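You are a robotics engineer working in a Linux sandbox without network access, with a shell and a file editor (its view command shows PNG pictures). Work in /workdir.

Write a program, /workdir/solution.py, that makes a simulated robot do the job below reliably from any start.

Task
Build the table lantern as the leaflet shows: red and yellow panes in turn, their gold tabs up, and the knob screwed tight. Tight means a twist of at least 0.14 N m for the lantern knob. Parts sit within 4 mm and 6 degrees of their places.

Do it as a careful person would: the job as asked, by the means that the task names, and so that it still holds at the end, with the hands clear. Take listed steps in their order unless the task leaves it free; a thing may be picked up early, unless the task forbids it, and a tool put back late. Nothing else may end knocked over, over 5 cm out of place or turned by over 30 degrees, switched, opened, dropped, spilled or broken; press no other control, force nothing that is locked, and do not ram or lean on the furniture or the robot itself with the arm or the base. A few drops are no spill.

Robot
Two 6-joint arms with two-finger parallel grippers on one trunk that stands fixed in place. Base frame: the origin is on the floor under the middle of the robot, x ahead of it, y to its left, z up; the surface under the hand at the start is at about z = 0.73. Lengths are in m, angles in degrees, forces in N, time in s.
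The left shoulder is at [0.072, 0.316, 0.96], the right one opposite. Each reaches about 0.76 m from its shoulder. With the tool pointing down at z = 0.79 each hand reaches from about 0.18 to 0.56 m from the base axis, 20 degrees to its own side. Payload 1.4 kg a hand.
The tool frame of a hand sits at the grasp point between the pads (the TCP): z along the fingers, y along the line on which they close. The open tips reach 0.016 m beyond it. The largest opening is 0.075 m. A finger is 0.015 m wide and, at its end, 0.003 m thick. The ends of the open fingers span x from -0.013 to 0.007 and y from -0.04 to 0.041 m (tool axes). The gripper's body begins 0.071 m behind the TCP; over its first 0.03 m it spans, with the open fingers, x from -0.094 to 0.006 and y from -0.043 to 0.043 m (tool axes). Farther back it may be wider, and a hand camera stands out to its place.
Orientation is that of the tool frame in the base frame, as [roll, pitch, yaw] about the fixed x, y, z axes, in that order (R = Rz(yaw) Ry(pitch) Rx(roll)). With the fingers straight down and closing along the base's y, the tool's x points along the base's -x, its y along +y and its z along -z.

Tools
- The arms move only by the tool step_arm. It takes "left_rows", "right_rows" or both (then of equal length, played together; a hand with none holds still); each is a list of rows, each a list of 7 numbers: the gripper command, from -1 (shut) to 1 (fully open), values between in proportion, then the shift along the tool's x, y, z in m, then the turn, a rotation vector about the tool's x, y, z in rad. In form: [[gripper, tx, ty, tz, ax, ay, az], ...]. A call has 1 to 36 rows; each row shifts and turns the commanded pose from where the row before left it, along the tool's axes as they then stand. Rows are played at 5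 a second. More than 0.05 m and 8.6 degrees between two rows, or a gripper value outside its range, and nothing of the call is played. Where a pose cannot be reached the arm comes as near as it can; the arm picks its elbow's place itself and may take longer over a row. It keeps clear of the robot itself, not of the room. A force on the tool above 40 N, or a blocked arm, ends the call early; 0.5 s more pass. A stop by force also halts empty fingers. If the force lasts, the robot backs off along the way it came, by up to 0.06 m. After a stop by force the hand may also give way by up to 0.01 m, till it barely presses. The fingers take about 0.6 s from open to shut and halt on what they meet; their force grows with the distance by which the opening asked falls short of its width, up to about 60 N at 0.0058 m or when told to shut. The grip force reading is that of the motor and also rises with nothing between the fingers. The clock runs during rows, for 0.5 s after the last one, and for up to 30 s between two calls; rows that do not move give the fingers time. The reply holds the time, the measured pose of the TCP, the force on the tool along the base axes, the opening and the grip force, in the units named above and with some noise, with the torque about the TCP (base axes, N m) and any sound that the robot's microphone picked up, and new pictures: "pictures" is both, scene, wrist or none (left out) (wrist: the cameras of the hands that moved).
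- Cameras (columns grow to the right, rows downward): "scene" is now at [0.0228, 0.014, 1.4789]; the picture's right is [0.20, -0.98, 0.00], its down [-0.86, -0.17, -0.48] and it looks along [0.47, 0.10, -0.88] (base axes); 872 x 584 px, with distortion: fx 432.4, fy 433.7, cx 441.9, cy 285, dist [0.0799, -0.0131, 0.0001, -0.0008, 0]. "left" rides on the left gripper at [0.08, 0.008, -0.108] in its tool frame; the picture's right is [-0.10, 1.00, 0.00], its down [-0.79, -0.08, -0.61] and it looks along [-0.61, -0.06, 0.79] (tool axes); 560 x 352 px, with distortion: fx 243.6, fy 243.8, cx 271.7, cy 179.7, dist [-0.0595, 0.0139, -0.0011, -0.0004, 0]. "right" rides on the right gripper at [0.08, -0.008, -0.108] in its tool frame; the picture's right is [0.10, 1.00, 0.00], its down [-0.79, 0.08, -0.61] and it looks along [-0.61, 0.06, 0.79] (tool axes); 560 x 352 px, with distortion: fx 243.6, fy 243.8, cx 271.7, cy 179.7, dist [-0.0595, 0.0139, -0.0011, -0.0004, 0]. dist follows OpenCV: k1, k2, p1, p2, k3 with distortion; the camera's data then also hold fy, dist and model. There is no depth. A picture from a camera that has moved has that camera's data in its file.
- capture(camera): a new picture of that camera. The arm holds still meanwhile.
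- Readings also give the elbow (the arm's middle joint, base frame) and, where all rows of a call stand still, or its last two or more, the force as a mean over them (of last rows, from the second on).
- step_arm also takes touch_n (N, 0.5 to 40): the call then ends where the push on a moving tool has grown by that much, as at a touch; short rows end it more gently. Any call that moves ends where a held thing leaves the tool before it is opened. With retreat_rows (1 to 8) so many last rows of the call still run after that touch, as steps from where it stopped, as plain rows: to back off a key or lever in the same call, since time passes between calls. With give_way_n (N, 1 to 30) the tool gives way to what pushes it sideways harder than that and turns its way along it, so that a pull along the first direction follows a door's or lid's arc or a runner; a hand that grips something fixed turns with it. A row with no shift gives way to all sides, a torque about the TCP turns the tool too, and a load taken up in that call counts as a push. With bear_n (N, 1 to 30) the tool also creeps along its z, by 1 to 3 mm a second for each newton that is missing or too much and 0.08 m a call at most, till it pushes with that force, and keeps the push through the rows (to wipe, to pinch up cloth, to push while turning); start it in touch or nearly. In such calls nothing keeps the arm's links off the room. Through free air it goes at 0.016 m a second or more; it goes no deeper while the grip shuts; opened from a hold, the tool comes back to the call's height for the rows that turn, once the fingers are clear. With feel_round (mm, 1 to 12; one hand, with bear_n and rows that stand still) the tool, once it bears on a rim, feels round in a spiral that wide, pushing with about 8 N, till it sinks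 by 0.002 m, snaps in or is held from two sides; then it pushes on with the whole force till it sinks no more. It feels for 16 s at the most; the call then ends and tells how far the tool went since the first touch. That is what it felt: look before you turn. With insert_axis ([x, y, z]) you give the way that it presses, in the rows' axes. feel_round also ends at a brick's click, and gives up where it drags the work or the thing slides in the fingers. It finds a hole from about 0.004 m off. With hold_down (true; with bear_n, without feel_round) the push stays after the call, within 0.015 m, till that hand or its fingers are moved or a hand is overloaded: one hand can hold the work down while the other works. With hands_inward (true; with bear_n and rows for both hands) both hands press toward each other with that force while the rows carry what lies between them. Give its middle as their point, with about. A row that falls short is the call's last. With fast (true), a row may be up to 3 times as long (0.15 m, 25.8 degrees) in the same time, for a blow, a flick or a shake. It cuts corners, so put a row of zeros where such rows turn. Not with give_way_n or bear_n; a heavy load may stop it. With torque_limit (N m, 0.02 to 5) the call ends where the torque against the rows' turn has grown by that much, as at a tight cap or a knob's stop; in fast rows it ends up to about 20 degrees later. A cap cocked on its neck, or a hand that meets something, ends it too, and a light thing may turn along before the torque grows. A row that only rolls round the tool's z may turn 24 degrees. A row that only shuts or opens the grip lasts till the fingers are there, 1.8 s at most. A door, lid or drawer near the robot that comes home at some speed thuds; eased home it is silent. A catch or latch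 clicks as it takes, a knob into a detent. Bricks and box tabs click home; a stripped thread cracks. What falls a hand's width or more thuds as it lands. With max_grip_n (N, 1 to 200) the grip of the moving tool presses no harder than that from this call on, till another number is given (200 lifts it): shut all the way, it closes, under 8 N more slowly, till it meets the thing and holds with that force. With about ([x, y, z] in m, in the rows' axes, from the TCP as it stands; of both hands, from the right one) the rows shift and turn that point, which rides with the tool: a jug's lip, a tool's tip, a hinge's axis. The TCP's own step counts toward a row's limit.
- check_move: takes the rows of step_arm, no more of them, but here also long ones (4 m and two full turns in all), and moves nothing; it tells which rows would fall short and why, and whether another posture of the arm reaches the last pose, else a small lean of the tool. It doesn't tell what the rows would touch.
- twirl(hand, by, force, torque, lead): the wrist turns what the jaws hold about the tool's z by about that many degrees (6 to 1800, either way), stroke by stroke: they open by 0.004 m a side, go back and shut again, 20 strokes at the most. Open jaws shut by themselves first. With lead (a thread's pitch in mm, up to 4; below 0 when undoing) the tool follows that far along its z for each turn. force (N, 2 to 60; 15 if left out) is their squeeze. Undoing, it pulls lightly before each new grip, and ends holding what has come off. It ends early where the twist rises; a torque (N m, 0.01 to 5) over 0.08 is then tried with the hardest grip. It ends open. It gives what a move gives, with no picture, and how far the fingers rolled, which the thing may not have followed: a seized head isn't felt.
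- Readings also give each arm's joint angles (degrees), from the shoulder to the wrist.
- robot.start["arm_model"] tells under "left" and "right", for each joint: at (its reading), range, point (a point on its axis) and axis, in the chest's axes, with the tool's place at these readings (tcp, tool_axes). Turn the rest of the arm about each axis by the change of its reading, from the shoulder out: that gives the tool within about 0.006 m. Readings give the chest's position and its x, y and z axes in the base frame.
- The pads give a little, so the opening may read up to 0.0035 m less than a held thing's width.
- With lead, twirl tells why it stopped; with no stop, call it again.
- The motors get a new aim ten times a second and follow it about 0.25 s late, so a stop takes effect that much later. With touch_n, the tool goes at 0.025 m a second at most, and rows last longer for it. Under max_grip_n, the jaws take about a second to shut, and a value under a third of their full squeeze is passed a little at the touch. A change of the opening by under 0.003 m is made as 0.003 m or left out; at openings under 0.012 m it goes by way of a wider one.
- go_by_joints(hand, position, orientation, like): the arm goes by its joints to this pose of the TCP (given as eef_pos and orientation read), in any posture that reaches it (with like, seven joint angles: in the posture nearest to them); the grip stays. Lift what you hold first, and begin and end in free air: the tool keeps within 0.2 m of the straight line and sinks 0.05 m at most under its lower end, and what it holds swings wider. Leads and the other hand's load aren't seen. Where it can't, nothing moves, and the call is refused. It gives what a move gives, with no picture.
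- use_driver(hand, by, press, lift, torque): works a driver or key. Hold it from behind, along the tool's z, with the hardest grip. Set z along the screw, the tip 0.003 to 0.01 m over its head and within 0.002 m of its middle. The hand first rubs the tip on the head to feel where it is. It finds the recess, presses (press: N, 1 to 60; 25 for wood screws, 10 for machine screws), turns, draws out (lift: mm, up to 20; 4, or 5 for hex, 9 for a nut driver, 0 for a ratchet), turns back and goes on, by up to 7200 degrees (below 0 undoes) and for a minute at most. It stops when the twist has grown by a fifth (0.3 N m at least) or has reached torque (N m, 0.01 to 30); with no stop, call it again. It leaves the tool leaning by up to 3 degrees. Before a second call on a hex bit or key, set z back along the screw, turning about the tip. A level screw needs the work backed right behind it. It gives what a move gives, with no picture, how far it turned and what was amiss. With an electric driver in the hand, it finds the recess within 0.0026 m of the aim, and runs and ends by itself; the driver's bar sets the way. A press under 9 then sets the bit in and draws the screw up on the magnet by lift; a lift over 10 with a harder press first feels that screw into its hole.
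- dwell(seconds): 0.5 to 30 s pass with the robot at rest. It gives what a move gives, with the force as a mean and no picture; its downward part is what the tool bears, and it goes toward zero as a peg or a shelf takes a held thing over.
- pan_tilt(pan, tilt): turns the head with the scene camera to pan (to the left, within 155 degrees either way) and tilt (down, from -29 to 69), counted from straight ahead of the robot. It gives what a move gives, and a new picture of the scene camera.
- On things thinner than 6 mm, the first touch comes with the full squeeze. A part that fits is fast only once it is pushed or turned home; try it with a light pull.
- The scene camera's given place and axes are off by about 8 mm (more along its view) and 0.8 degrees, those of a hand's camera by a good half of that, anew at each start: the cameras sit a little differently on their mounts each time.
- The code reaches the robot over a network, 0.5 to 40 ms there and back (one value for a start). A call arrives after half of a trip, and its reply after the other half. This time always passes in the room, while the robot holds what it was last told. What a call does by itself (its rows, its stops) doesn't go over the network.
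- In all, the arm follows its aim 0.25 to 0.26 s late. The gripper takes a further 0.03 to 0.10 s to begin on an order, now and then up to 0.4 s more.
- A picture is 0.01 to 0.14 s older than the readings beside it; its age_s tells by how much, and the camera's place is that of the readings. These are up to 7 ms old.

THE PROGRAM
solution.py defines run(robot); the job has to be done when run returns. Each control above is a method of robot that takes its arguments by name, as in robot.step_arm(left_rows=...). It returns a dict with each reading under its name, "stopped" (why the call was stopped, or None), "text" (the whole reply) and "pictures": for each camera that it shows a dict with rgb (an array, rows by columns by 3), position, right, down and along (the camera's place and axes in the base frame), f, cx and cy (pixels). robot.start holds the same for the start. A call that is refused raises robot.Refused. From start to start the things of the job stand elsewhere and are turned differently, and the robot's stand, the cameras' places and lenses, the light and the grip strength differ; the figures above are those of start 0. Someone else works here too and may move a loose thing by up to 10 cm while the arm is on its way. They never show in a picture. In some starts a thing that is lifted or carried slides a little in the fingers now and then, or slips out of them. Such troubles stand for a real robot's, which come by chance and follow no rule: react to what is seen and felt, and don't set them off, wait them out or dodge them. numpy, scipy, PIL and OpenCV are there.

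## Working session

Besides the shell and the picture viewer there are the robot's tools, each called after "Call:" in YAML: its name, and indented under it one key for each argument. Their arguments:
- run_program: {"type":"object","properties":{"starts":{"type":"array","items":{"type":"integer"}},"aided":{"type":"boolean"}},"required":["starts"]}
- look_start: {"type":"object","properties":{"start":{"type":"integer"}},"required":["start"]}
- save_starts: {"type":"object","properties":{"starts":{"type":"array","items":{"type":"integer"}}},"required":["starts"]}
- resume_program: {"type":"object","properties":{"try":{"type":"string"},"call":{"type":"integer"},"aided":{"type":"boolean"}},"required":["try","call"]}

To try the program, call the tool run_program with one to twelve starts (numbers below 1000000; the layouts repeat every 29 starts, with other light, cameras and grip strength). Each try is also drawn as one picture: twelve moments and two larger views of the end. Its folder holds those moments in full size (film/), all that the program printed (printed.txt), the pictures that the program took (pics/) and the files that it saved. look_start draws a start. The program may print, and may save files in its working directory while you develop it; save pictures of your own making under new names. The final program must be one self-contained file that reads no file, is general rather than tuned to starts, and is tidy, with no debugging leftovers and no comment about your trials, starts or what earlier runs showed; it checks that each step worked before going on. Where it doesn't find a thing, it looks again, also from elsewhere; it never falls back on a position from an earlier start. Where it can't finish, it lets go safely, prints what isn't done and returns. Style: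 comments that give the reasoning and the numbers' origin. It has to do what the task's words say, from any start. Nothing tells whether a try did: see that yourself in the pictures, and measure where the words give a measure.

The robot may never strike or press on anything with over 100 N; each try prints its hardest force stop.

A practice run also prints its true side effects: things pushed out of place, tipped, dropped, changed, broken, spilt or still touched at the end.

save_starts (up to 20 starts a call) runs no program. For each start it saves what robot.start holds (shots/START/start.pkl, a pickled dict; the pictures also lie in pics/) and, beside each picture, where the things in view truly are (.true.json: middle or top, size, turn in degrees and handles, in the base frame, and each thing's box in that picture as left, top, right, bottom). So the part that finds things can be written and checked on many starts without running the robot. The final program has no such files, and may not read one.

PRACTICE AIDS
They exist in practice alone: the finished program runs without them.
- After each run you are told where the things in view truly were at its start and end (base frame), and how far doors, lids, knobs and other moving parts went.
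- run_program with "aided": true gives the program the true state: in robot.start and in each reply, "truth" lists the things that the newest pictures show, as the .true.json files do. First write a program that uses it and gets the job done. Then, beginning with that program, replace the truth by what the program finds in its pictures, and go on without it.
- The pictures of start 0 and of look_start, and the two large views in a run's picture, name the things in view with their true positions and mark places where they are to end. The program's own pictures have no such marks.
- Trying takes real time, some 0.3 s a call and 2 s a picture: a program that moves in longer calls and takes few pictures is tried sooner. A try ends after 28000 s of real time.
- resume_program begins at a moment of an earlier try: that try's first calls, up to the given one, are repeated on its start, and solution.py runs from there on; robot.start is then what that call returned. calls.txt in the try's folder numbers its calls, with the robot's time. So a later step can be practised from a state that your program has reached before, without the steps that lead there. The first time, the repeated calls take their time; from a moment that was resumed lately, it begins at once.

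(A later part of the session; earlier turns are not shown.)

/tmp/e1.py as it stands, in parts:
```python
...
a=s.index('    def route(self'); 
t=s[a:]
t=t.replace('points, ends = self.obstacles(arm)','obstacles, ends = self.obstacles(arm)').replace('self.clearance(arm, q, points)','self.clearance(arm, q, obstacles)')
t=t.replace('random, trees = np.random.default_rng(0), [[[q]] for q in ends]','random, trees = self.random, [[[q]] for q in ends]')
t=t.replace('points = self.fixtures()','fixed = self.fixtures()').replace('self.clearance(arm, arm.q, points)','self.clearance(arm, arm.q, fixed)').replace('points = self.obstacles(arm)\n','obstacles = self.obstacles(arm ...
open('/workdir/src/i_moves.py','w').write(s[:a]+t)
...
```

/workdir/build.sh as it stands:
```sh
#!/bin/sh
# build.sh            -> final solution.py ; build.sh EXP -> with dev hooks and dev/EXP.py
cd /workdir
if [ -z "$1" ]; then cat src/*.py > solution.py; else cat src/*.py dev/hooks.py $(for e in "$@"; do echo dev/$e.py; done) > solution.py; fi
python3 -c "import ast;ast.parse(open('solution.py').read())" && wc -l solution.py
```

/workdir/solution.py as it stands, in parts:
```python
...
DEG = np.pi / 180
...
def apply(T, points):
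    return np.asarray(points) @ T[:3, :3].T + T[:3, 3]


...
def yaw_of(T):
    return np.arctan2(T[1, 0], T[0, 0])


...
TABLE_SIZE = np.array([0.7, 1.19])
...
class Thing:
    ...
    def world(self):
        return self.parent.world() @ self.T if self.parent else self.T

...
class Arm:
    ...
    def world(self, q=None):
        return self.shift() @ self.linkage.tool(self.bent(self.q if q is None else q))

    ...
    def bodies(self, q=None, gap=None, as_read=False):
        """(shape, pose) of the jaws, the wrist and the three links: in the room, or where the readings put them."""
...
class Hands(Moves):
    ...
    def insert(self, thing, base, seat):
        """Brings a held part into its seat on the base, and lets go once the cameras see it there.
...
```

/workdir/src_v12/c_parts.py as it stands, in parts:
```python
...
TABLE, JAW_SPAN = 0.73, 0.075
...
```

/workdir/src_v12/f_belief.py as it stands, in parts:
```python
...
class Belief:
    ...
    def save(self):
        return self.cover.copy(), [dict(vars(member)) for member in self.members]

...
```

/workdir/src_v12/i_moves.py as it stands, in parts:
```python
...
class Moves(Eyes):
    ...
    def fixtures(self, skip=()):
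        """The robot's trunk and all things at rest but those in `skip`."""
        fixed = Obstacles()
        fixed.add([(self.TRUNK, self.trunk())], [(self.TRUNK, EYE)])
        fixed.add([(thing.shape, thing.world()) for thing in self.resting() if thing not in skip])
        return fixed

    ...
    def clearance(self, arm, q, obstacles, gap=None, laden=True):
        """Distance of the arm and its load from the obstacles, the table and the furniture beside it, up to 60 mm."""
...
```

```bash
cd /workdir; cat src/k_job*
```

```text
# ---------------------------------------------------------------- the job

class Job(Hands):
    """The leaflet's steps: foot, candle, six posts, crown, six panes in turn, roof, knob."""

    BOSS = 86.5 * MM        # on the roof: where the knob comes home
    TURNING = Grip(grasps(mm(0, 0, 11.5), [0], [35]), 28 * MM, 38 * MM, 20, 35)
    SWINGS = np.arange(63, -64, -7) * DEG       # a stroke, clockwise from above: the thread is right-handed
    FIRM = 55               # N: the grip for the last strokes

    def __init__(self, robot):
        super().__init__(robot)
        self.stages = [[self.candle], self.posts, [self.crown], self.panes, [self.roof], [self.knob]]
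        self.idle_twists = [0.1]        # N m: the wrist's friction, as read while the knob runs free
        self.tight = False

    # ------------------------------------------------------------ seats

    def seats(self, part):
        """What a part sits on, and its seats there (seats x the turns in which it fits each)."""
        base, places, count = {
            'candle': (self.foot, [pose(FLOOR * Z)], 24),
            'post': (self.foot, raised(np.array(SOCKETS), FLOOR + 0.5 * MM), 24),
            'crown': (self.foot, [pose(CROWN * Z)], 6),
            'pane': (self.crown, raised(np.array(SLOTS), FLOOR - CROWN), 2),
            'roof': (self.crown, [pose(4 * MM * Z)], 6),
            'knob': (self.roof, [pose(92 * MM * Z)], 24)}[part.name]
        return base, np.array(places)[:, None] @ spins(count)

    def seat_of(self, part):
        """Which seat a part is seen to sit in, well within the task's 4 mm and 6 degrees, or None."""
        base, seats = self.seats(part)
        for index, turns in enumerate(seats if part.parent is base and not part.lost else []):
            for seat in turns:
                step = step_between(seat, part.T)
                step[2] = max(step[2], 0)       # it cannot be lower than its seat
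                if np.linalg.norm(step[:3]) < 3 * MM and np.linalg.norm(step[3:5 + bool(part.kind.period)]) < 4.5 * DEG:
                    return index
        return None

    def yellow_panes(self):
        """Green over red is about 0.25 on a red pane and 0.75 on a yellow one, and there are three of each."""
        for slant in (45, -45, 0, 60, -60, 20):
            votes = {pane: np.clip((np.array(pane.tints) - 0.52) / 0.1, -1, 1).sum() / (len(pane.tints) + 10)
                     for pane in self.panes}
            ranked = sorted(votes, key=votes.get)
            if votes[ranked[3]] - votes[ranked[2]] > 0.5:
                return ranked[3:]
            # In the rack, only a slanting view gets past the neighbours.
            pane = min(ranked[2:4], key=lambda pane: len(pane.tints))
            self.peer(pane.middle(), (55 - abs(slant) / 3) * DEG, yaw_of(pane.world()) + slant * DEG)
        raise Trouble('the panes do not show as three red and three yellow')

    def pane_orders(self, loose, free, crowns):
        """The orders of the free slots that give the loose panes their colours in turn.

        With them comes the ease of each move (orders x panes x poses of the crown).
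        """
        yellow, done = self.yellow_panes(), [(pane, pane.fitted - 1) for pane in self.panes if pane.fitted]
        orders = [order for order in itertools.permutations(free)
                  if len({(pane in yellow) ^ k % 2 for pane, k in [*zip(loose, order), *done]}) == 1]
        if not orders:
            raise Trouble('the colours of the panes are not in turn')
        goals, eases = crowns[:, None, None] @ self.seats(loose[0])[1][:, :1], []
        for pane in loose:
            ways = []
            for (arm, grip, take), turn in itertools.product(self.roomy_ways(pane), spins(2)):
                # Leaning outward by over 42 degrees, the hand would have its camera down among the panes opposite.
                holds = turn @ grip.holds
                ways.append((arm, grip._replace(holds=holds), take - 30 * DEG * (holds[:, 1, 2] > np.sin(42 * DEG))))
            eases.append(self.prospect(ways, goals, self.heights(pane)[::2]))
        return orders, np.maximum(eases, -1)[np.arange(len(loose)), :, np.array(orders)]

    def choices(self, parts):
        """(part, seat) pairs still to do, the best first.

        The hand's camera hangs low behind the fingers, so the nearest parts are taken first and the farthest
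        seats are filled first.
        """
        base, seats = self.seats(parts[0])
        loose = [part for part in parts if not part.fitted]
        arm = min(self.arms, key=lambda arm: np.linalg.norm(arm.linkage.base - loose[0].world()[:3, 3]))
        loose.sort(key=lambda part: (part.parent not in self.arms, part.parent is not base,
                                     np.linalg.norm(part.world()[:2, 3] - arm.linkage.base[:2])))
        free = sorted(set(range(len(seats))) - {part.fitted - 1 for part in parts},
                      key=lambda k: -np.linalg.norm((base.world() @ seats[k, 0])[:2, 3] - arm.linkage.base[:2]))
        pairs = [(part, k) for k in free for part in loose]
        if parts is self.panes:
            orders, eases = self.pane_orders(loose, free, base.world()[None])
            ranked = sorted(zip(orders, eases[:, :, 0]), key=lambda entry: sorted(entry[1]), reverse=True)
            # A move that needs the hand to lean far outward is made first, while the slots opposite are empty.
            pairs = list(dict.fromkeys((loose[i], order[i]) for order, ease in ranked
                                       for i in np.argsort(ease > -10 * DEG, kind='stable')))
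        # A part in the hand, or one that hangs on the lantern, comes before all others.
        urgent = loose[0].parent in self.arms or loose[0].parent is base
        return [(part, k) for part, k in pairs if part is loose[0] or not urgent]

    # ------------------------------------------------------------ the steps

    def get_ready(self):
        """Finds everything with the head, then lets each hand's camera learn where its arm truly is."""
        self.survey(self.find_table(), self.head)
        self.seek(self.foot)
        for arm, thing in [(self.left, self.rack), (self.right, self.crown)]:
            for target in [self.foot, thing] if thing in self.known() else [self.foot]:
                if self.watch(arm, target.world()[:3, 3] + 0.05 * Z, 55 * DEG):
                    self.survey(self.picture(arm.camera), arm.camera)
            self.park(arm)
        for thing in self.things:
            if thing is not self.leaflet:
                self.seek(thing)

    def convenience(self, feet):
        """For each pose of the foot, the ease of the hardest thing to be done on it."""
        places = {self.foot: feet}
        eases = []
        for parts in self.stages:
            base, seats = self.seats(parts[0])
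            goals = places[base][:, None, None] @ seats
            places[parts[0]] = goals[:, 0, 0]
            if parts[0] is self.knob:
                eases.append(np.max([self.stroke(arm, goals[:, 0, 0, :3, 3])[1] for arm in self.arms], axis=0))
                continue
            if parts is self.panes:
                eases.append(self.pane_orders(parts, range(6), places[base])[1].min(axis=1).max(axis=0))
                continue
            ways = self.ways(parts[0], np.array([part.world() for part in parts]))
            ways = [(arm, grip, take.max(axis=0)) for arm, grip, take in ways]
            if not parts[0].kind.period:
                # For a round part, one turn in the seat stands for all, with any heading of the hand.
                goals = goals[:, :, :1]
                ways = [(arm, grip, take.max()) for arm, grip, take in ways]
            eases.append(self.prospect(ways, goals, self.heights(parts[0])[::2]).min(axis=1))
        return np.maximum(eases, -10 * DEG).min(axis=0)

    def place_foot(self):
        """Where the lantern would stand out of easy reach, its foot is first set nearer, by as little as will do."""
        foot = self.foot
        self.seek(foot)
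        now = -np.inf if foot.parent else self.convenience(foot.world()[None])[0]
        if now > 3 * DEG:
            return
        goals = self.free_poses(foot, EYE, 15 * MM, yaw_of(foot.world()) + np.arange(-24, 25, 12) * DEG)
        shifts = np.linalg.norm(goals[:, :2, 3] - foot.world()[:2, 3], axis=1)
        goals, shifts = goals[shifts < 0.18], shifts[shifts < 0.18]
        worth = np.minimum(self.convenience(goals), 8 * DEG)
        worth = np.where(worth > now + 1.5 * DEG, 10 * (worth - 0.3 * shifts), -np.inf)
        plan = self.choose(foot, goals, (0, 25 * MM), worth)
        if plan:
            self.fetch(foot, plan, goals[plan.goal], (0, 25 * MM))
            self.put_down(foot, goals[plan.goal])

    def shunt(self, part, goals=None):
        """Lays a part on the table, or stands a pane in the rack; so that it can then be brought to any goals given."""
        bays = [bay for bay in BAYS if part in self.panes and self.vacant(part, self.rack, bay)]
        bays = (np.reshape(bays, (-1, 1, 4, 4)) @ spins(2)).reshape(-1, 4, 4)
        groups, worths = [self.rack.world() @ bays], []
        for rest in part.kind.rests[:2]:        # a third is too shaky to be set down in
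            upright = tilt_of(rest) < 1 * DEG
            turns = np.arange(0, (part.kind.period or 1) if upright else 360, 20) * DEG
            groups.append(self.free_poses(part, rest, 40 * MM, turns))
        for poses in groups:
            # The way should be short, and end well away from the lantern.
            shift, aside = (np.linalg.norm(poses[:, :2, 3] - thing.world()[:2, 3], axis=1)
                            for thing in (part, self.foot))
            worths.append(3 * np.minimum(aside, 0.26) - 0.5 * shift)
            if goals is not None and len(poses):
                onward = self.prospect(self.ways(part, poses), goals, self.heights(part))
                worths[-1] += 2 * np.maximum(onward, -30 * DEG)
        poses, heights = np.concatenate(groups), (0, RACKED.entry + self.LEAD_IN if len(bays) else 25 * MM)
        plan = self.choose(part, poses, heights, np.concatenate(worths))
        if not plan:
            raise Trouble('no hand can handle the %s where it is' % part.name)
        self.fetch(part, plan, poses[plan.goal], heights)
        if plan.goal < len(bays):
            self.insert(part, self.rack, bays[plan.goal])
        else:
            self.put_down(part, poses[plan.goal])

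    def free_knob(self):
        """The knob comes last. Where the lantern will by then bar the way to it, it is laid elsewhere beforehand."""
        self.seek(self.knob)
        self.examine(self.knob)
        now = self.belief.save()
        for parts in self.stages[:-1]:
            base, seats = self.seats(parts[0])
            for part, turns in zip(parts, seats):
                part.seat(base, turns[0])
        goals = self.roof.world() @ self.seats(self.knob)[1][0]
        barred = self.knob.parent or not self.choose(self.knob, self.knob.world()[None], (0, 25 * MM))
        self.belief.restore(now)
        if barred:
            self.shunt(self.knob, goals)

    def examine(self, part):
        """Which end of a lying part is which, and how the small knob lies, shows only from near."""
        if (tilt_of(part.world()) > 45 * DEG or part is self.knob) and not part.parent:
            picture = self.peer(part.middle())
            if picture and not self.find(*picture, part):
                raise Trouble('the %s does not show from near' % part.name, part)

    def add_one(self, parts):
        """Fits one more of these parts."""
        if self.survey(self.picture(self.head), self.head):
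            self.take_stock()
        base, seats = self.seats(parts[0])
        for thing in [base] + parts:
            self.seek(thing)
        if self.count_in(parts):
            return
        for _ in range(3):
            for part in parts:
                self.examine(part)
            choices = self.choices(parts)
            for part, k in choices:
                goals = base.world() @ seats[k]
                plan = self.choose(part, goals, self.heights(part))
                if plan:
                    self.fetch(part, plan, goals[plan.goal], self.heights(part))
                    self.insert(part, base, seats[k, plan.goal])
                    if not self.count_in([part]):
                        raise Trouble('the %s does not sit right' % part.name)
                    return
            part, k = choices[0]
            self.shunt(part, base.world() @ seats[k])
        raise Trouble('the %s cannot be brought within reach of its seat' % part.name)

    def count_in(self, parts):
        """Ticks off those that are newly seen in their seats; True if there are any."""
        newly = [part for part in parts if not part.fitted and self.seat_of(part) is not None]
        for part in newly:
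            part.fitted = 1 + self.seat_of(part)
            part.slip = doubt([2, 2, 0], [0, 0, 2])     # the lantern's top sways on its posts
        if self.roof in newly:
            # From here on only the stud matters, and the whole roof's outline would place it a millimetre off.
            self.roof.shape = roof_shape(whole=False)
            self.belief.loosen(self.roof.block, doubt([1, 1, 0.5], 0))
        return bool(newly)

    def check_posts(self):
        """A jolt may let a post slip out of the crown and lean. Looks from both sides, and strikes such posts off."""
        for post in self.posts:
            post.slip = doubt(0.3, [4, 4, 0])
        for arm in self.arms:
            if self.watch(arm, self.foot.world()[:3, 3] + 0.09 * Z, 30 * DEG, 0):
                self.look([arm.camera], [self.foot, self.crown] + self.posts)
        for post in self.posts:
            post.fitted = 0 if self.seat_of(post) is None else 1 + self.seat_of(post)
        return all(post.fitted for post in self.posts)

    def right_posts(self):
        """Leaning posts stand up by themselves while the crown is lifted off them; the panes stay in its slots."""
        crown, heights = self.crown, (0, 18 * MM)
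        self.seek(crown)
        if crown.parent is not self.foot:
            raise Trouble('the crown has come off')
        plan = None if self.check_posts() else self.choose(crown, crown.world()[None], heights)
        if plan:
            seat = min(self.seats(crown)[1][0], key=lambda T: np.linalg.norm(T - crown.T))
            for pane in self.panes:
                pane.pass_to(self.foot, FIXED, pane.slip)
            self.post(plan.arm, crown, plan.hold, [crown.world()], heights)
            crown.fitted = 0
            self.take(crown, plan, heights[-1])
            self.insert(crown, self.foot, seat)
            self.check_posts()
        if not crown.fitted and not self.count_in([crown]):
            raise Trouble('the crown does not sit right')

    # ------------------------------------------------------------ screwing the knob down

    def stroke(self, arm, centres):
        """For a knob at these places: the heading in the middle of a stroke, and the ease of that stroke."""
        out = np.arctan2(centres[:, 1] - arm.linkage.base[1], centres[:, 0] - arm.linkage.base[0])
        stops = [(0, swing) for swing in self.SWINGS[::3]] + [(KINDS['knob'].rise, 0)]
        knobs = np.array([[pose(centre + height * Z, (middle + swing) * Z) for height, swing in stops]
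                          for centre, middle in zip(centres, out)])
        return out, self.ease(arm, self.TURNING, knobs, [0]).min(axis=(1, 2))

    def screw(self):
        """Turns the knob in strokes. The hand cannot point straight down this high, so it leans and swings round."""
        knob, hold = self.knob, self.TURNING.holds[0]
        arm = max(self.arms, key=lambda arm: self.stroke(arm, knob.world()[None, :3, 3])[1][0])
        middle, = self.stroke(arm, knob.world()[None, :3, 3])[0]
        at, lead = len(self.SWINGS) // 2, np.zeros(3)

        def tools(shift=0 * Z):
            return np.array([pose(knob.world()[:3, 3] + shift, (middle + swing) * Z) @ hold for swing in self.SWINGS])

        self.park(self.other(arm))
        self.open_jaws(arm, 50 * MM)
        self.travel(arm, tools(knob.kind.rise * Z)[at])
        self.confirm([arm.camera, self.head], [self.roof, knob])
        self.line(arm, tools()[at], 5 * MM)
        for _ in range(40):
            # The swing back ends off by much the same each time.
            self.trace(arm, tools(lead)[at::-1])
            lead -= 0.6 * (arm.world() @ inv(hold) - knob.world())[:3, 3]
            self.belief.loosen(knob.block, doubt([.1, .1, .4], 0))
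            self.confirm([arm.camera], [self.roof, knob])
            self.settle(arm, tools()[0], PAD[None, :3, 3], 1.5 * MM)
            # Until the thread has taken, the hand bears down a little.
            proud = knob.T[2, 3] - self.BOSS
            at = self.turn(arm, tools(-1 * MM * (proud > 4.3 * MM) * Z), proud < 1.7 * MM)
            self.relax(arm)
            self.open_jaws(arm, self.TURNING.opening)
            if self.tight:
                self.trace(arm, tools()[np.linspace(at, len(self.SWINGS) // 2, 10).round().astype(int)])
                self.line(arm, raised(arm.world(), knob.kind.rise), 5 * MM)
                return
        raise Trouble('the knob does not come tight')

    def turn(self, arm, path, firm):
        """Grips the knob and leads the hand along the path until the knob is tight; returns how far it got.

        A light grip lets the knob centre itself, but at 0.0075 N m for each newton it would slip before
        the knob is tight. So near the end the grip is firm, and the twist is felt every few degrees.
        The wrist's friction wanders by 0.06 N m, so the twist is taken well over the task's 0.14 N m.
        """
        self.shut_jaws(arm, self.FIRM if firm else self.TURNING.squeeze)
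        if abs(arm.gap + 1.2 * MM - self.TURNING.width) > 3 * MM:
            raise Trouble('the fingers did not close on the knob')
        at, strain = 0, 0.0
        while at < len(path) - 1 and not self.tight:
            stretch = path[at:at + (10 if not firm else 3 if strain < 0.05 else 2)]
            self.trace(arm, stretch)
            at += len(stretch) - 1
            before, strain = strain, arm.twist - np.median(self.idle_twists)
            self.tight = firm and (strain > 0.27 or min(before, strain) > 0.21)
            if not firm:
                self.idle_twists.append(arm.twist)
                if strain > 0.08:
                    firm = True
                    self.shut_jaws(arm, self.FIRM)
        return at

    # ------------------------------------------------------------ when something goes wrong

    def seek(self, thing):
        """Looks for a lost thing with the hands' cameras all over the table, beginning where it was last."""
        places = self.grid(0.2, 0.1)
        places = places[places[:, 0] < 0.75]
        for place in sorted(places, key=lambda place: np.linalg.norm(place - thing.world()[:3, 3])):
            if thing in self.known():
                return
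            self.peer(place)
        if thing not in self.known():
            raise Trouble('the %s is nowhere to be seen' % thing.name)

    def retreat(self, arm):
        """Brings an arm to rest from wherever a step has left it."""
        synced = self.sync(arm)
        if arm.grip == -1 and not self.held(arm):
            self.open_jaws(arm, min(arm.gap + 12 * MM, JAW_SPAN))
        self.back_off(arm)
        self.park(arm)
        if not synced:
            self.sync(arm)

    def withdraw(self):
        """Brings both arms to rest: first the one nearer the middle, unless the other bars its way."""
        first, second = sorted(self.arms, key=lambda arm: abs(arm.world()[1, 3]))
        try:
            self.retreat(first)
        except Trouble:
            self.retreat(second)
            second = first
        self.retreat(second)

    def take_stock(self, suspect=None):
        """Clears the head's view and looks everything over; what is not where it was counts as lost until found."""
        self.withdraw()
        view = self.picture(self.head)
        missing = self.survey(view, self.head)
        if suspect and suspect.parent in self.arms:
            self.belief.loosen(suspect.block, 4 * suspect.slip)
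        elif suspect and not suspect.astray() and suspect.root() not in missing:
            # What carries it may have been shifted, and a rack looks much the same one bay off.
            place = suspect.middle()
            self.find(view, self.head, suspect.root())
            if not suspect.fitted and np.linalg.norm(suspect.middle() - place) < 8 * MM:
                # The head sees it where a hand did not, so a hand has to look once more.
                suspect.mirages = suspect.mirages + [place]
                missing.append(suspect)
        for thing in missing:
            thing.lose()
        self.survey(view, self.head)

    def attempt(self, step, *arguments):
        """Does a step, taking stock and trying again up to four times. A degenerate fit raises a ValueError."""
        suspect = None
        for tries in range(5):
            try:
                if tries:
                    self.take_stock(suspect)
                return step(*arguments)
            except (Trouble, self.robot.Refused, ValueError) as trouble:
                print('Trouble:', trouble)
                suspect = getattr(trouble, 'suspect', None)
        raise Trouble('a step failed five times')

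    def build(self):
        for arm in self.arms:
            self.see_fingers(arm, View(self.robot.start['pictures'][arm.side]))
        self.attempt(self.withdraw)
        self.attempt(self.get_ready)
        self.attempt(self.place_foot)
        self.attempt(self.free_knob)
        for parts in self.stages:
            while not all(part.fitted for part in parts):
                self.attempt(self.add_one, parts)
            if parts is self.panes:
                self.attempt(self.right_posts)
        self.attempt(self.screw)
        self.attempt(self.check_posts)

    def finish(self):
        """Lays down whatever is still in a hand, and parks."""
        for arm in self.arms:
            if self.held(arm):
                self.shunt(self.held(arm))
        self.withdraw()

    def undone(self):
        names = [part.name for parts in self.stages for part in parts if not part.fitted]
        steps = ['fit %d x %s' % (names.count(name), name) for name in dict.fromkeys(names)]
        return steps if self.tight else steps + ['screw the knob tight']


def run(robot):
    job = Job(robot)
    for task in (job.build, lambda: job.attempt(job.finish)):
        try:
            task()
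        except Trouble as trouble:
            print('Giving up:', trouble)
    print('Not done: ' + ', '.join(job.undone()) if job.undone() else 'The lantern is built and its knob is tight.')
```

```bash
cd /workdir; cat src/j_hands*
```

```text
# ---------------------------------------------------------------- taking, fitting and setting down

# hold: the tool's pose in the part's frame; goal: which of the goals on offer.
Plan = namedtuple('Plan', 'arm grip hold goal')


class Hands(Moves):
    """Picks parts up and brings them into their seats or onto the table."""

    # The corners of the hand that come nearest to the table: fingertips, body, camera.
    KEEL = mm((6, 0, 15), (-7, 0, 15), (-94, 0, -65), (92, 0, -95), (111, 0, -120))
    LEAD_IN = 15 * MM       # a part is brought to this height over its first touch

    # ------------------------------------------------------------ choosing how

    def ease(self, arm, grip, poses, heights):
        """How well an arm can have each hold on a part at these poses and heights, in radians; -inf: not at all."""
        tools = poses[..., None, :, :] @ grip.holds
        true = inv(arm.shift()) @ tools
        room = np.min([arm.linkage.room(arm.linkage.joints(backed(true, h)) - arm.errors[0]) for h in heights], axis=0)
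        lowest = (tools[..., 2, :3] @ self.KEEL.T).min(axis=-1) + tools[..., 2, 3] + heights[0]
        able = (room > 2 * DEG) & (lowest > TABLE + 1.5 * MM) & (np.abs(tools[..., 2, 1]) < 0.6)
        lean = np.abs(np.arccos(-tools[..., 2, 2].clip(-1, 1)) - grip.tilt * DEG)
        return np.where(able, np.minimum(room, 15 * DEG) + 0.1 * room - 0.25 * lean, -np.inf)

    def ways(self, thing, T):
        """(arm, grip, ease of each hold) for taking a thing at T (... x 4 x 4, all upright or all lying)."""
        grips = thing.kind.grips if T[..., 2, 2].mean() > 0.7 else thing.kind.side_grips
        return [(arm, grip, self.ease(arm, grip, T, (0, thing.kind.rise))) for arm in self.arms for grip in grips]

    def present_ways(self, thing):
        """The ways to take a thing as it stands now; a thing in the hand stays there."""
        if thing.parent in self.arms:
            return [(thing.parent, thing.parent.holding._replace(holds=inv(thing.T)[None]), np.array([20 * DEG]))]
        return [(arm, grip._replace(holds=grip.holds[take > -np.inf]), take[take > -np.inf])
                for arm, grip, take in self.ways(thing, thing.world())]

    def heights(self, thing):
        """The heights over its seat at which a part must be within reach."""
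        joint = thing.kind.joint
        return np.linspace(joint.rest, joint.entry + self.LEAD_IN, 3)

    def prospect(self, ways, goals, heights):
        """The ease of the best way to one of the goals, by reach alone."""
        return np.max([np.minimum(take, self.ease(arm, grip, goals, heights).max(axis=-2)).max(axis=-1, initial=-np.inf)
                       for arm, grip, take in ways], axis=0)

    def confines(self, arm, skip):
        """What an arm has to keep clear of at best, that is with the other arm folded away."""
        obstacles, other = self.fixtures(skip), self.other(arm)
        obstacles.add_arm(other, other.berth)
        return obstacles

    def roomy_ways(self, thing):
        """The present ways to take a thing, less those that would bring the arm up against the robot itself."""
        for arm, grip, take in self.present_ways(thing):
            robot = self.confines(arm, self.things)
            rooms = [self.clearance(arm, arm.joints_for(thing.world() @ hold), robot, grip.opening, False)
                     for hold in grip.holds]
            yield arm, grip, np.where(np.array(rooms) > 1 * MM, take, -np.inf)

    def choose(self, thing, goals, heights, worth=0):
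        """The plan that leaves the joints most room and the hand clear at both ends, or None."""
        options = []
        for arm, grip, take in self.present_ways(thing):
            put = self.ease(arm, grip, goals, heights)
            merits = np.minimum(take, put) + 0.3 * (take + put) + np.reshape(worth, (-1, 1))
            # What has been tried in vain counts for less each time.
            for hold in [hold for tried, hold in thing.tries if tried is arm]:
                merits -= 8 * DEG * np.exp(-((grip.holds - hold)[:, :3, :3] ** 2).sum(axis=(1, 2)) / (20 * DEG) ** 2)
            options += [(merits[goal, hold], Plan(arm, grip, grip.holds[hold], goal))
                        for goal, hold in np.argwhere(np.isfinite(merits))]
        obstacles, rooms = {arm: self.confines(arm, [thing]) for arm in self.arms}, {}

        def room(plan, T, heights):
            arm, opening, tool = plan.arm, plan.grip.opening, T @ plan.hold
            key = (arm, opening, heights[-1], (tool.round(3) + 0.0).tobytes())
            if key not in rooms:
                rooms[key] = min(self.clearance(arm, arm.joints_for(backed(tool, h)), obstacles[arm], opening, False)
                                 for h in heights)
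            return rooms[key]

        # Up to 8 mm, each millimetre of room for the hand counts like a degree and a half of the joints'.
        best, best_merit = None, -np.inf
        for merit, plan in sorted(options, key=lambda option: -option[0]):
            if merit < best_merit or len(rooms) > 1200:
                break
            in_hand = thing.parent is plan.arm
            at_take = 8 * MM if in_hand else room(plan, thing.world(), np.linspace(0, thing.kind.rise, 3))
            if at_take > 0.5 * MM:
                both = np.minimum([at_take, room(plan, goals[plan.goal], heights)], 8 * MM)
                merit -= 1.5 * DEG * (16 - both.sum() / MM)
                if both.min() > 0.5 * MM and merit > best_merit:
                    best, best_merit = plan, merit
        return best

    def free_poses(self, thing, rest, step, turns):
        """Poses in which a thing can rest on the table clear of all others, with these headings."""
        corners = apply(rest, thing.shape.corners)
        places = self.grid(step, 0)
        poses = np.array([pose(place, turn * Z) for place in places[places[:, 0] < 0.62] for turn in turns])
        others = self.fixtures([thing]).true
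        rim = corners[ConvexHull(corners[:, :2]).vertices]
        rim = np.vstack([rim, (rim + np.roll(rim, 1, axis=0)) / 2, rim / 2])
        rims = rim @ poses[:, :3, :3].transpose(0, 2, 1) + poses[:, None, :3, 3]
        taken = cKDTree(others[others[:, 2] < TABLE + 0.2, :2])
        clear = taken.query(rims[..., :2], distance_upper_bound=0.02)[0].min(axis=1) > 15 * MM
        on_top = (np.abs(apply(inv(self.table), rims)[..., :2]) < TABLE_SIZE / 2 - 10 * MM).all(axis=(1, 2))
        return poses[clear & on_top] @ rest

    # ------------------------------------------------------------ doing it

    def marks(self):
        """The large things at rest, by which the cameras keep their bearings."""
        return [thing for thing in self.things[:6] if thing.parent not in self.arms]

    def confirm(self, cameras, things):
        """Looks at the things and at the large ones around; one that is not there ends the step."""
        seen = self.look(cameras, [mark for mark in self.marks() if mark not in things] + things)
        for thing in things:
            if seen[thing] is False:
                raise Trouble('the %s is not where it was' % thing.name, thing)
        return seen

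    def inspect(self, arm, things):
        """Looks with the hand's own camera, which cannot judge distance well, and with the two others across it."""
        return self.confirm([self.other(arm).camera, arm.camera, self.head], things)

    def post(self, arm, thing, hold, poses, heights, slant=0.0):
        """Posts the other arm clear of this one's work at the poses, where it sees the last from the side."""
        busy = Obstacles()
        for T in [raised(T, h) for T in poses for h in (0, heights[-1], 70 * MM)]:
            busy.add_arm(arm, arm.joints_for(T @ hold), 60 * MM)
            busy.add([(thing.shape, T)])
        target = poses[-1][:3, 3] + (heights[-1] + 0.01) * Z
        tips = thing.kind.joint.points if thing.kind.joint else TIP
        wanted = [point for h in mm(-8, 5, 20) for point in apply(raised(poses[-1], heights[-1] + h), tips)]
        return self.watch(self.other(arm), target, 25 * DEG, yaw_of(poses[-1] @ hold) + slant, busy, wanted)

    def fetch(self, thing, plan, goal, heights):
        """Takes a thing, unless it is in the hand, and holds it over the goal, with the other hand looking on."""
        arm = plan.arm
        # A thing that is still in the hand has missed its goal, perhaps for a misleading view; so the view is changed.
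        slant = self.random.choice([-30, 30]) * DEG if thing.parent is arm else 0.0
        posted = self.post(arm, thing, plan.hold, [thing.world(), goal], heights, slant)
        if not posted:
            self.park(self.other(arm))
        if thing.parent is not arm:
            self.take(thing, plan)
        self.travel(arm, raised(goal, heights[-1]) @ inv(thing.T))
        if not posted:
            self.post(arm, thing, plan.hold, [goal], heights, slant)

    def take(self, thing, plan, lift=None):
        """Grips a thing and lifts it, if not by `lift`, then clear of what it sat in."""
        arm, grip, hold, _ = plan
        holder = [thing.parent] if thing.parent else []
        thing.tries = thing.tries + [(arm, hold)]
        self.open_jaws(arm, grip.opening)
        self.travel(arm, backed(thing.world() @ hold, thing.kind.rise))
        # Many like pictures from afar share their errors, and leave the filter surer than it should be.
        self.belief.loosen(thing.block, 0.5 * thing.play)
        seen = self.confirm([arm.camera], holder + [thing])[thing]
        self.line(arm, backed(thing.world() @ hold, 25 * MM))
        if not self.confirm([arm.camera], holder + [thing])[thing] and not seen:
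            raise Trouble('the %s does not show clearly' % thing.name, thing)
        self.line(arm, thing.world() @ hold, 5 * MM)
        self.settle(arm, thing.world() @ hold, mm((0, -20, 8), (0, 20, 8)), 1.2 * MM)
        self.relax(arm)
        self.shut_jaws(arm, grip.squeeze)
        # The pads give about a millimetre.
        if abs(arm.gap + 1.2 * MM - grip.width) > 3 * MM:
            self.open_jaws(arm, grip.opening)
            raise Trouble('the fingers did not close on the %s' % thing.name, thing)
        rise = thing.kind.joint.entry + self.LEAD_IN if thing.parent in self.family(self.foot) else thing.kind.rise
        self.grasped(thing, plan)
        self.line(arm, (raised if holder else backed)(arm.world(), lift or rise), 4 * MM)

    def grasped(self, thing, plan):
        """Notes that a thing is in the hand. The pads centre and square it, but it may pivot between them."""
        arm, grip, hold, _ = plan
        thing.haunts = [(thing.parent, thing.T)] if thing.parent else []
        arm.holding, arm.span, arm.weight = grip, arm.gap, thing.kind.weight
        # This frame has y across the pads and z along the thing.
        jaws = pose(apply(hold, PAD[:3, 3]), np.c_[np.cross(hold[:3, 1], Z), hold[:3, 1], Z])
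        twist = min(2, MM / grip.width / DEG) * (grip.contact < FACES)      # a slip of half a millimetre at each pad
        thing.pass_to(arm, doubt([.5, 4, .5], [4, 1.5, 4 if grip.contact == FACES else 1], jaws),
                      doubt([3, 0, 3], [7 * (grip.contact == BALL), 7, twist], jaws))
        set_by_pads = [1, 3, 5][:grip.contact]
        jacobian = np.zeros((len(set_by_pads), Belief.SIZE))
        jacobian[:, thing.block] = adjoint(inv(jaws))[set_by_pads]
        self.belief.learn(jacobian, -jacobian[:, thing.block] @ step_between(inv(hold), thing.T),
                          np.diag(spread(0.3, [.5, 0, .4])[set_by_pads] ** 2))

    def let_go(self, arm):
        """Opens the hand on a thing that already counts as resting, and lifts it clear."""
        arm.weight = 0.0
        self.relax(arm)
        self.open_jaws(arm, arm.holding.opening)
        self.line(arm, backed(arm.world(), 30 * MM), 5 * MM)
        self.back_off(arm)

    def put_down(self, thing, goal):
        arm = thing.parent
        self.inspect(arm, [thing])
        # Aimed a little under the table, the soft arm gives the load up to it.
        self.line(arm, raised(goal, -1 * MM - 0.4 * MM * arm.weight) @ inv(thing.T), 3 * MM, free=False)
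        thing.lay(pose([*thing.world()[:2, 3], goal[2, 3]], goal[:3, :3]), 3, 3)
        self.let_go(arm)
        self.inspect(arm, [thing])

    def sink(self, thing, base, seat):
        """Lowers a part toward its seat as long as it goes; True if it gets there.

        Pressed onto a rim, a leaning tool skids off and drags the lantern along. So each step asks for little
        more than the part has reached, and only the middle of a long way, where it is guided, is gone in strides.
        """
        arm, joint = thing.parent, thing.joint(base)

        def place():
            return (inv(base.world() @ seat) @ thing.world())[:3, 3]

        push = 0.0
        while place()[2] > joint.rest + 1 * MM:
            before = place()
            depth = joint.entry - before[2]
            if depth < 2 * MM:
                way = 4 * MM - depth + push
                change, _ = arm.stoop(thing.world()[:3, 3])
                self.follow(arm, [arm.q + share * way * change for share in (0.3, 0.6, 0.8, 1)])
                through, skid = place()[2] < joint.entry - 2 * MM, 0
            else:
                stride = np.clip(min(2 * depth, before[2] - 16 * MM), 6 * MM, 40 * MM)
                way = min(stride, before[2] - joint.rest + 1.5 * MM)
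                goal = raised(base.world() @ seat, before[2] - way - push)
                self.line(arm, goal @ inv(thing.T), max(2 * MM, way / 8), free=False)
                through = place()[2] < before[2] - 0.4 * way
                skid = np.linalg.norm(place()[:2]) - np.linalg.norm(before[:2])     # away from the seat's axis
            if not through and (push or skid > 2 * MM or place()[2] < joint.home):
                break
            # Friction alone may hold the arm up by 4 mm. So much more is only 1 to 2 N, and tells that from a rim.
            push = 0.0 if through else 4 * MM
        return place()[2] < joint.home

    def insert(self, thing, base, seat):
        """Brings a held part into its seat on the base, and lets go once the cameras see it there.

        Each joint that moves lands 0.3 degrees off, which is 2 mm at the tip. So the part is lined up on the arc
        that the shoulder alone will lower it along, and the other joints stand still until it has entered.
        """
        arm, joint = thing.parent, thing.joint(base)

        def aim(height):
            mouth = raised(base.world() @ seat, joint.entry - 0.5 * MM)
            change, way = arm.stoop(mouth[:3, 3])
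            return arm.world(arm.joints_for(mouth @ inv(thing.T)) - height * change), way

        thing.haunts = thing.haunts[:1] + [(base, seat)]
        self.inspect(arm, [base, thing])
        # The cameras are least sure along the hand's line of sight, so a miss is followed by tries along it.
        for offset in mm(0, 0, 1.3, -1.3, 2.5, -2.5):
            self.line(arm, aim(5 * MM)[0], 4 * MM)
            self.inspect(arm, [base, thing])
            T, way = aim(4 * MM)
            self.settle(arm, pose(offset * heading(yaw_of(T))) @ T, apply(thing.T, joint.points), joint.tolerance, way)
            for _ in range(2):
                if not self.sink(thing, base, seat):
                    break
                # A part that is pushed up in the fingers, or passes beside its seat, lets the hand sink all the same.
                # It is judged at the seat's mouth, for deeper down a pane's dark frame hardly shows.
                self.inspect(arm, [base, thing])
                x, y, z = apply(inv(base.world() @ seat) @ thing.world(), joint.entry * Z)
                if z < joint.entry + joint.home and np.hypot(x, y) < 6 * MM:
                    thing.seat(base, seat)
                    self.let_go(arm)
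                    self.inspect(arm, [base, thing])
                    return
            self.belief.loosen(thing.block, 0.1 * thing.slip)
        raise Trouble('the %s does not go into its seat' % thing.name)
```

```bash
cd /workdir/dev; export OMP_NUM_THREADS=1 OPENBLAS_NUM_THREADS=1; cd ..; ./build.sh >/dev/null; cmp solution.py final_v12.py; cd dev; cat > /tmp/e.py <<'EOF'
import sys; sys.path.insert(0,'/workdir/dev')
from sim import *
np.set_printoptions(precision=3,suppress=True,linewidth=200)
c=Sim(24); c.reveal(); a=c.right
print(c.table[:3,3],yaw_of(c.table)/DEG, TABLE_SIZE)
for q in [a.q/DEG,a.berth/DEG,np.array([-31.8,5.1,97.2,74.5,-5.3,13.8])]:
    print(q)
    for sh,T in a.bodies(q*DEG):
        P=apply(T,sh.corners); print('   ',P[P[:,1].argmin()], P[:,0].max())
for s in range(29):
    c=Sim(s); c.reveal()
    ext=[[np.vstack([apply(T,sh.corners) for sh,T in a.bodies()])[:,1].__getattribute__(f)() ] for a,f in zip(c.arms,('max','min'))]
    print(s,c.table[:2,3],round(yaw_of(c.table)/DEG,1),'edges',c.table[1,3]+TABLE_SIZE[1]/2*np.array([1,-1]),'near x',round(c.table[0,3]-TABLE_SIZE[0]/2,3),'start ext',np.ravel(ext), 'things y', np.array([t.world()[1,3] for t in c.things[:]]).max().round(3),np.array([t.world()[1,3] for t in c.things[:]]).min().round(3))
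EOF
python3 /tmp/e.py
```

```text
[0.562 0.114 0.73 ] 0.2759446226466165 [0.7  1.19]
[50.236 29.228 72.168 78.297 -0.257 50.036]
    [ 0.271 -0.055  1.029] 0.3711804689187679
    [ 0.32  -0.032  1.163] 0.36063012648313963
    [ 0.075 -0.348  0.948] 0.2190530217618604
    [ 0.162 -0.239  1.26 ] 0.3716114695648886
    [ 0.325 -0.043  1.238] 0.412311776059101
[-45. -25. 105.  75.   0.   0.]
    [ 0.209 -0.52   1.165] 0.2824577936995921
    [ 0.201 -0.478  1.188] 0.24107849672809134
    [ 0.087 -0.376  0.945] 0.1409838482327202
    [ 0.166 -0.458  1.284] 0.21943908532452075
    [ 0.229 -0.521  1.245] 0.2827573401733179
[-31.8   5.1  97.2  74.5  -5.3  13.8]
    [ 0.323 -0.527  1.089] 0.40016051232530114
    [ 0.314 -0.5    1.19 ] 0.3644898841181453
    [ 0.114 -0.377  1.255] 0.15369154575890737
    [ 0.324 -0.507  1.198] 0.36408541639565445
    [ 0.383 -0.543  1.129] 0.42284729216484235
0 [0.568 0.076] 0.2 edges [ 0.671 -0.519] near x 0.218 start ext [ 0.634 -0.347] things y 0.532 -0.427
1 [0.515 0.018] -0.1 edges [ 0.613 -0.577] near x 0.165 start ext [ 0.61  -0.346] things y 0.383 -0.328
2 [0.554 0.023] 0.0 edges [ 0.618 -0.572] near x 0.204 start ext [ 0.689 -0.347] things y 0.408 -0.488
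3 [0.511 0.019] 0.1 edges [ 0.614 -0.576] near x 0.161 start ext [ 0.345 -0.346] things y 0.455 -0.398
4 [ 0.57  -0.076] 0.1 edges [ 0.519 -0.671] near x 0.22 start ext [ 0.344 -0.366] things y 0.353 -0.545
5 [0.514 0.028] 0.4 edges [ 0.623 -0.567] near x 0.164 start ext [ 0.344 -0.346] things y 0.415 -0.454
6 [0.452 0.127] 0.0 edges [ 0.722 -0.468] near x 0.102 start ext [ 0.512 -0.365] things y 0.548 -0.258
7 [0.516 0.021] -0.0 edges [ 0.616 -0.574] near x 0.166 start ext [ 0.362 -0.366] things y 0.474 -0.434
8 [0.619 0.081] 0.2 edges [ 0.676 -0.514] near x 0.269 start ext [ 0.621 -0.347] things y 0.45 -0.348
9 [ 0.612 -0.033] -0.3 edges [ 0.562 -0.628] near x 0.262 start ext [ 0.34  -0.347] things y 0.323 -0.432
10 [0.571 0.066] -0.1 edges [ 0.661 -0.529] near x 0.221 start ext [ 0.628 -0.348] things y 0.5 -0.396
11 [ 0.558 -0.034] -0.2 edges [ 0.561 -0.629] near x 0.208 start ext [ 0.613 -0.346] things y 0.392 -0.5
12 [ 0.509 -0.033] 0.1 edges [ 0.562 -0.628] near x 0.159 start ext [ 0.343 -0.362] things y 0.312 -0.471
13 [ 0.622 -0.07 ] 0.2 edges [ 0.525 -0.665] near x 0.272 start ext [ 0.58  -0.346] things y 0.364 -0.479
14 [ 0.52  -0.081] -0.2 edges [ 0.514 -0.676] near x 0.17 start ext [ 0.574 -0.347] things y 0.315 -0.57
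15 [0.557 0.069] 0.1 edges [ 0.664 -0.526] near x 0.207 start ext [ 0.634 -0.348] things y 0.536 -0.328
16 [ 0.518 -0.031] 0.0 edges [ 0.564 -0.626] near x 0.168 start ext [ 0.343 -0.346] things y 0.386 -0.561
17 [0.516 0.026] 0.1 edges [ 0.621 -0.569] near x 0.166 start ext [ 0.625 -0.348] things y 0.412 -0.418
18 [ 0.547 -0.03 ] -0.5 edges [ 0.565 -0.625] near x 0.197 start ext [ 0.34  -0.347] things y 0.408 -0.463
19 [ 0.513 -0.027] 0.5 edges [ 0.568 -0.622] near x 0.163 start ext [ 0.594 -0.346] things y 0.393 -0.433
20 [ 0.52  -0.074] 0.1 edges [ 0.521 -0.669] near x 0.17 start ext [ 0.344 -0.365] things y 0.35 -0.583
21 [0.571 0.076] 0.1 edges [ 0.671 -0.519] near x 0.221 start ext [ 0.34  -0.363] things y 0.491 -0.354
22 [0.614 0.067] 0.1 edges [ 0.662 -0.528] near x 0.264 start ext [ 0.636 -0.348] things y 0.5 -0.335
23 [0.518 0.021] 0.1 edges [ 0.616 -0.574] near x 0.168 start ext [ 0.38  -0.347] things y 0.456 -0.473
24 [0.562 0.114] 0.3 edges [ 0.709 -0.481] near x 0.212 start ext [ 0.636 -0.348] things y 0.502 -0.353
25 [0.52  0.011] -0.2 edges [ 0.606 -0.584] near x 0.17 start ext [ 0.37  -0.347] things y 0.436 -0.45
26 [0.61  0.019] 0.2 edges [ 0.614 -0.576] near x 0.26 start ext [ 0.615 -0.347] things y 0.442 -0.455
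27 [0.508 0.116] 0.1 edges [ 0.711 -0.479] near x 0.158 start ext [ 0.731 -0.348] things y 0.506 -0.3
28 [0.509 0.075] 0.1 edges [ 0.67 -0.52] near x 0.159 start ext [ 0.416 -0.348] things y 0.47 -0.43
```

```bash
cd /workdir/dev; export OMP_NUM_THREADS=1 OPENBLAS_NUM_THREADS=1; cat > /tmp/e.py <<'EOF'
import sys; sys.path.insert(0,'/workdir/dev')
from sim import *
np.set_printoptions(precision=3,suppress=True,linewidth=200)
c=Sim(24); c.reveal()
head=np.array([0.0,0,1.49])
for a in c.arms:
  sg=np.sign(a.linkage.base[1])
  for sw in (45,35,30,25,20):
    for q0 in ([-25,105,75],[-30,105,75]):
        q=np.array([sw*sg,*q0,0,0])*DEG
        P=np.vstack([apply(T,sh.skin) for sh,T in a.bodies(q)])
        S=head+(P-head)*((TABLE-head[2])/(P[:,2]-head[2]))[:,None]
        S=S[(S[:,0]>0.25)]
        R=c.fixtures(c.things)
        print(a.side,sw,q0,'ext %.3f'%(sg*P[:,1]).max(),'xmax %.3f'%P[:,0].max(),'shadow nearest y',S[(sg*S[:,1]).argmin()][:2],'trunk clear %.3f'%c.clearance(a,q,R))
EOF
python3 /tmp/e.py; grep -n "berth" ../src/*; cat lg.sh; cat ../build.sh
```

```text
left 45 [-25, 105, 75] ext 0.521 xmax 0.283 shadow nearest y [0.255 0.673] trunk clear 0.031
left 45 [-30, 105, 75] ext 0.506 xmax 0.269 shadow nearest y [0.256 0.67 ] trunk clear 0.028
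left 35 [-25, 105, 75] ext 0.494 xmax 0.308 shadow nearest y [0.255 0.649] trunk clear 0.030
left 35 [-30, 105, 75] ext 0.483 xmax 0.289 shadow nearest y [0.253 0.643] trunk clear 0.028
left 30 [-25, 105, 75] ext 0.479 xmax 0.318 shadow nearest y [0.25  0.638] trunk clear 0.030
left 30 [-30, 105, 75] ext 0.470 xmax 0.296 shadow nearest y [0.254 0.632] trunk clear 0.028
left 25 [-25, 105, 75] ext 0.462 xmax 0.327 shadow nearest y [0.454 0.609] trunk clear 0.030
left 25 [-30, 105, 75] ext 0.455 xmax 0.303 shadow nearest y [0.255 0.622] trunk clear 0.029
left 20 [-25, 105, 75] ext 0.445 xmax 0.333 shadow nearest y [0.461 0.579] trunk clear 0.030
left 20 [-30, 105, 75] ext 0.438 xmax 0.308 shadow nearest y [0.463 0.595] trunk clear 0.028
right 45 [-25, 105, 75] ext 0.521 xmax 0.283 shadow nearest y [ 0.25  -0.671] trunk clear 0.031
right 45 [-30, 105, 75] ext 0.506 xmax 0.269 shadow nearest y [ 0.256 -0.67 ] trunk clear 0.028
right 35 [-25, 105, 75] ext 0.494 xmax 0.308 shadow nearest y [ 0.257 -0.65 ] trunk clear 0.030
right 35 [-30, 105, 75] ext 0.483 xmax 0.289 shadow nearest y [ 0.254 -0.644] trunk clear 0.028
right 30 [-25, 105, 75] ext 0.479 xmax 0.318 shadow nearest y [ 0.445 -0.638] trunk clear 0.030
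right 30 [-30, 105, 75] ext 0.470 xmax 0.296 shadow nearest y [ 0.256 -0.633] trunk clear 0.029
right 25 [-25, 105, 75] ext 0.462 xmax 0.327 shadow nearest y [ 0.454 -0.609] trunk clear 0.031
right 25 [-30, 105, 75] ext 0.455 xmax 0.303 shadow nearest y [ 0.257 -0.622] trunk clear 0.028
right 20 [-25, 105, 75] ext 0.445 xmax 0.333 shadow nearest y [ 0.461 -0.579] trunk clear 0.030
right 20 [-30, 105, 75] ext 0.438 xmax 0.308 shadow nearest y [ 0.463 -0.595] trunk clear 0.028
../src/g_arm.py:43:        self.berth = np.array([45 * np.sign(self.linkage.base[1]), -25, 105, 75, 0, 0]) * DEG
../src/i_moves.py:252:        options = [arm.berth + ahead * DEG * np.array([0, 1, -.7, -.3, 0, 0]) for ahead in (0, -15, 15, 30)]
../src/i_moves.py:293:                # The other arm gets a wider berth than things at rest; an arm that stays put is surer of its place.
../src/j_hands.py:53:        obstacles.add_arm(other, other.berth)
#!/bin/sh
# lg.sh RUN from to [pattern of 'see' lines to keep]
awk -v a=$2 -v b=$3 -v p="${4:-NOTHING}" '{n=substr($1,2)+0} n>=a && n<=b && ($3!="see" || $4 ~ p)' /workdir/runs/$1/dev.txt | sed -E 's/ +/ /g; s/\[ /[/g; s/ \]/]/g; s/-0\.([] ])/0\1/g; s/([0-9])\.([] ])/\1\2/g' | cut -c1-${W:-200}
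#!/bin/sh
# build.sh            -> final solution.py ; build.sh EXP -> with dev hooks and dev/EXP.py
cd /workdir
if [ -z "$1" ]; then cat src/*.py > solution.py; else cat src/*.py dev/hooks.py $(for e in "$@"; do echo dev/$e.py; done) > solution.py; fi
python3 -c "import ast;ast.parse(open('solution.py').read())" && wc -l solution.py
```

```bash
cd /workdir; cat runs/045_start173/printed.txt | head -30; sed -n 415,470p runs/045_start173/calls.txt | tr '\n' ';'; ls runs/045_start173/pics | grep png | awk -F_ '$1>=425 && $1<=470' | tr '\n' ' '
```

```text
Trouble: the pane does not sit right
Trouble: no hand can handle the pane where it is
Trouble: no hand can handle the pane where it is
The lantern is built and its knob is tight.
415 789.2 s step_arm;416 792.1 s step_arm;417 799.8 s step_arm;418 799.8 s capture;419 799.9 s capture;420 799.9 s capture;421 803.0 s step_arm;422 803.0 s capture;423 803.1 s capture;424 803.1 s capture;425 806.4 s step_arm;426 807.9 s step_arm;427 810.2 s step_arm;428 812.7 s step_arm;429 815.0 s step_arm;430 817.0 s step_arm;431 818.3 s step_arm;432 819.6 s step_arm;433 819.6 s capture;434 819.6 s capture;435 819.6 s capture;436 822.5 s step_arm;437 823.5 s step_arm;438 825.5 s step_arm;439 825.6 s capture;440 825.6 s capture;441 825.6 s capture;442 828.3 s go_by_joints;443 836.6 s step_arm;444 837.3 s go_by_joints;445 842.8 s step_arm;446 842.9 s capture;447 845.1 s capture;448 851.5 s go_by_joints;449 852.4 s go_by_joints;450 852.6 s capture;451 854.8 s capture;452 861.0 s go_by_joints;453 861.8 s go_by_joints;454 862.0 s capture;455 864.3 s capture;456 875.8 s step_arm;457 881.2 s step_arm;458 881.2 s capture;459 883.3 s step_arm;460 883.3 s capture;461 886.0 s step_arm;462 886.9 s step_arm;463 887.8 s step_arm;464 888.7 s step_arm;465 889.6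 s step_arm;466 890.5 s step_arm;467 891.5 s step_arm;468 892.4 s step_arm;469 893.3 s step_arm;470 894.2 s step_arm;425_left.png 426_scene.png 430_right.png 431_left.png 432_scene.png 433_scene.png 437_left.png 439_left.png 445_right.png 446_left.png 447_scene.png 449_right.png 450_left.png 451_scene.png 460_right.png 461_left.png 462_scene.png 466_right.png 467_left.png 468_scene.png 
```

```bash
cd /workdir; ls runs/045_start173/pics | grep png | awk -F_ '$1>=460 && $1<=500' | tr '\n' ' '; python3 - <<'EOF'
from PIL import Image
import glob
d='runs/045_start173/pics/'
a=[Image.open(d+n) for n in ['460_right.png','461_left.png','466_right.png','467_left.png']]
W=Image.new('RGB',(1680,1056))
for i,im in enumerate(a): W.paste(im.resize((840,528),Image.LANCZOS),(840*(i%2),528*(i//2)))
W.save('view/p173.png')
EOF
```

```text
460_right.png 461_left.png 462_scene.png 466_right.png 467_left.png 468_scene.png 473_scene.png 474_scene.png 477_scene.png 478_scene.png 481_scene.png 482_scene.png 485_left.png 487_left.png 
```

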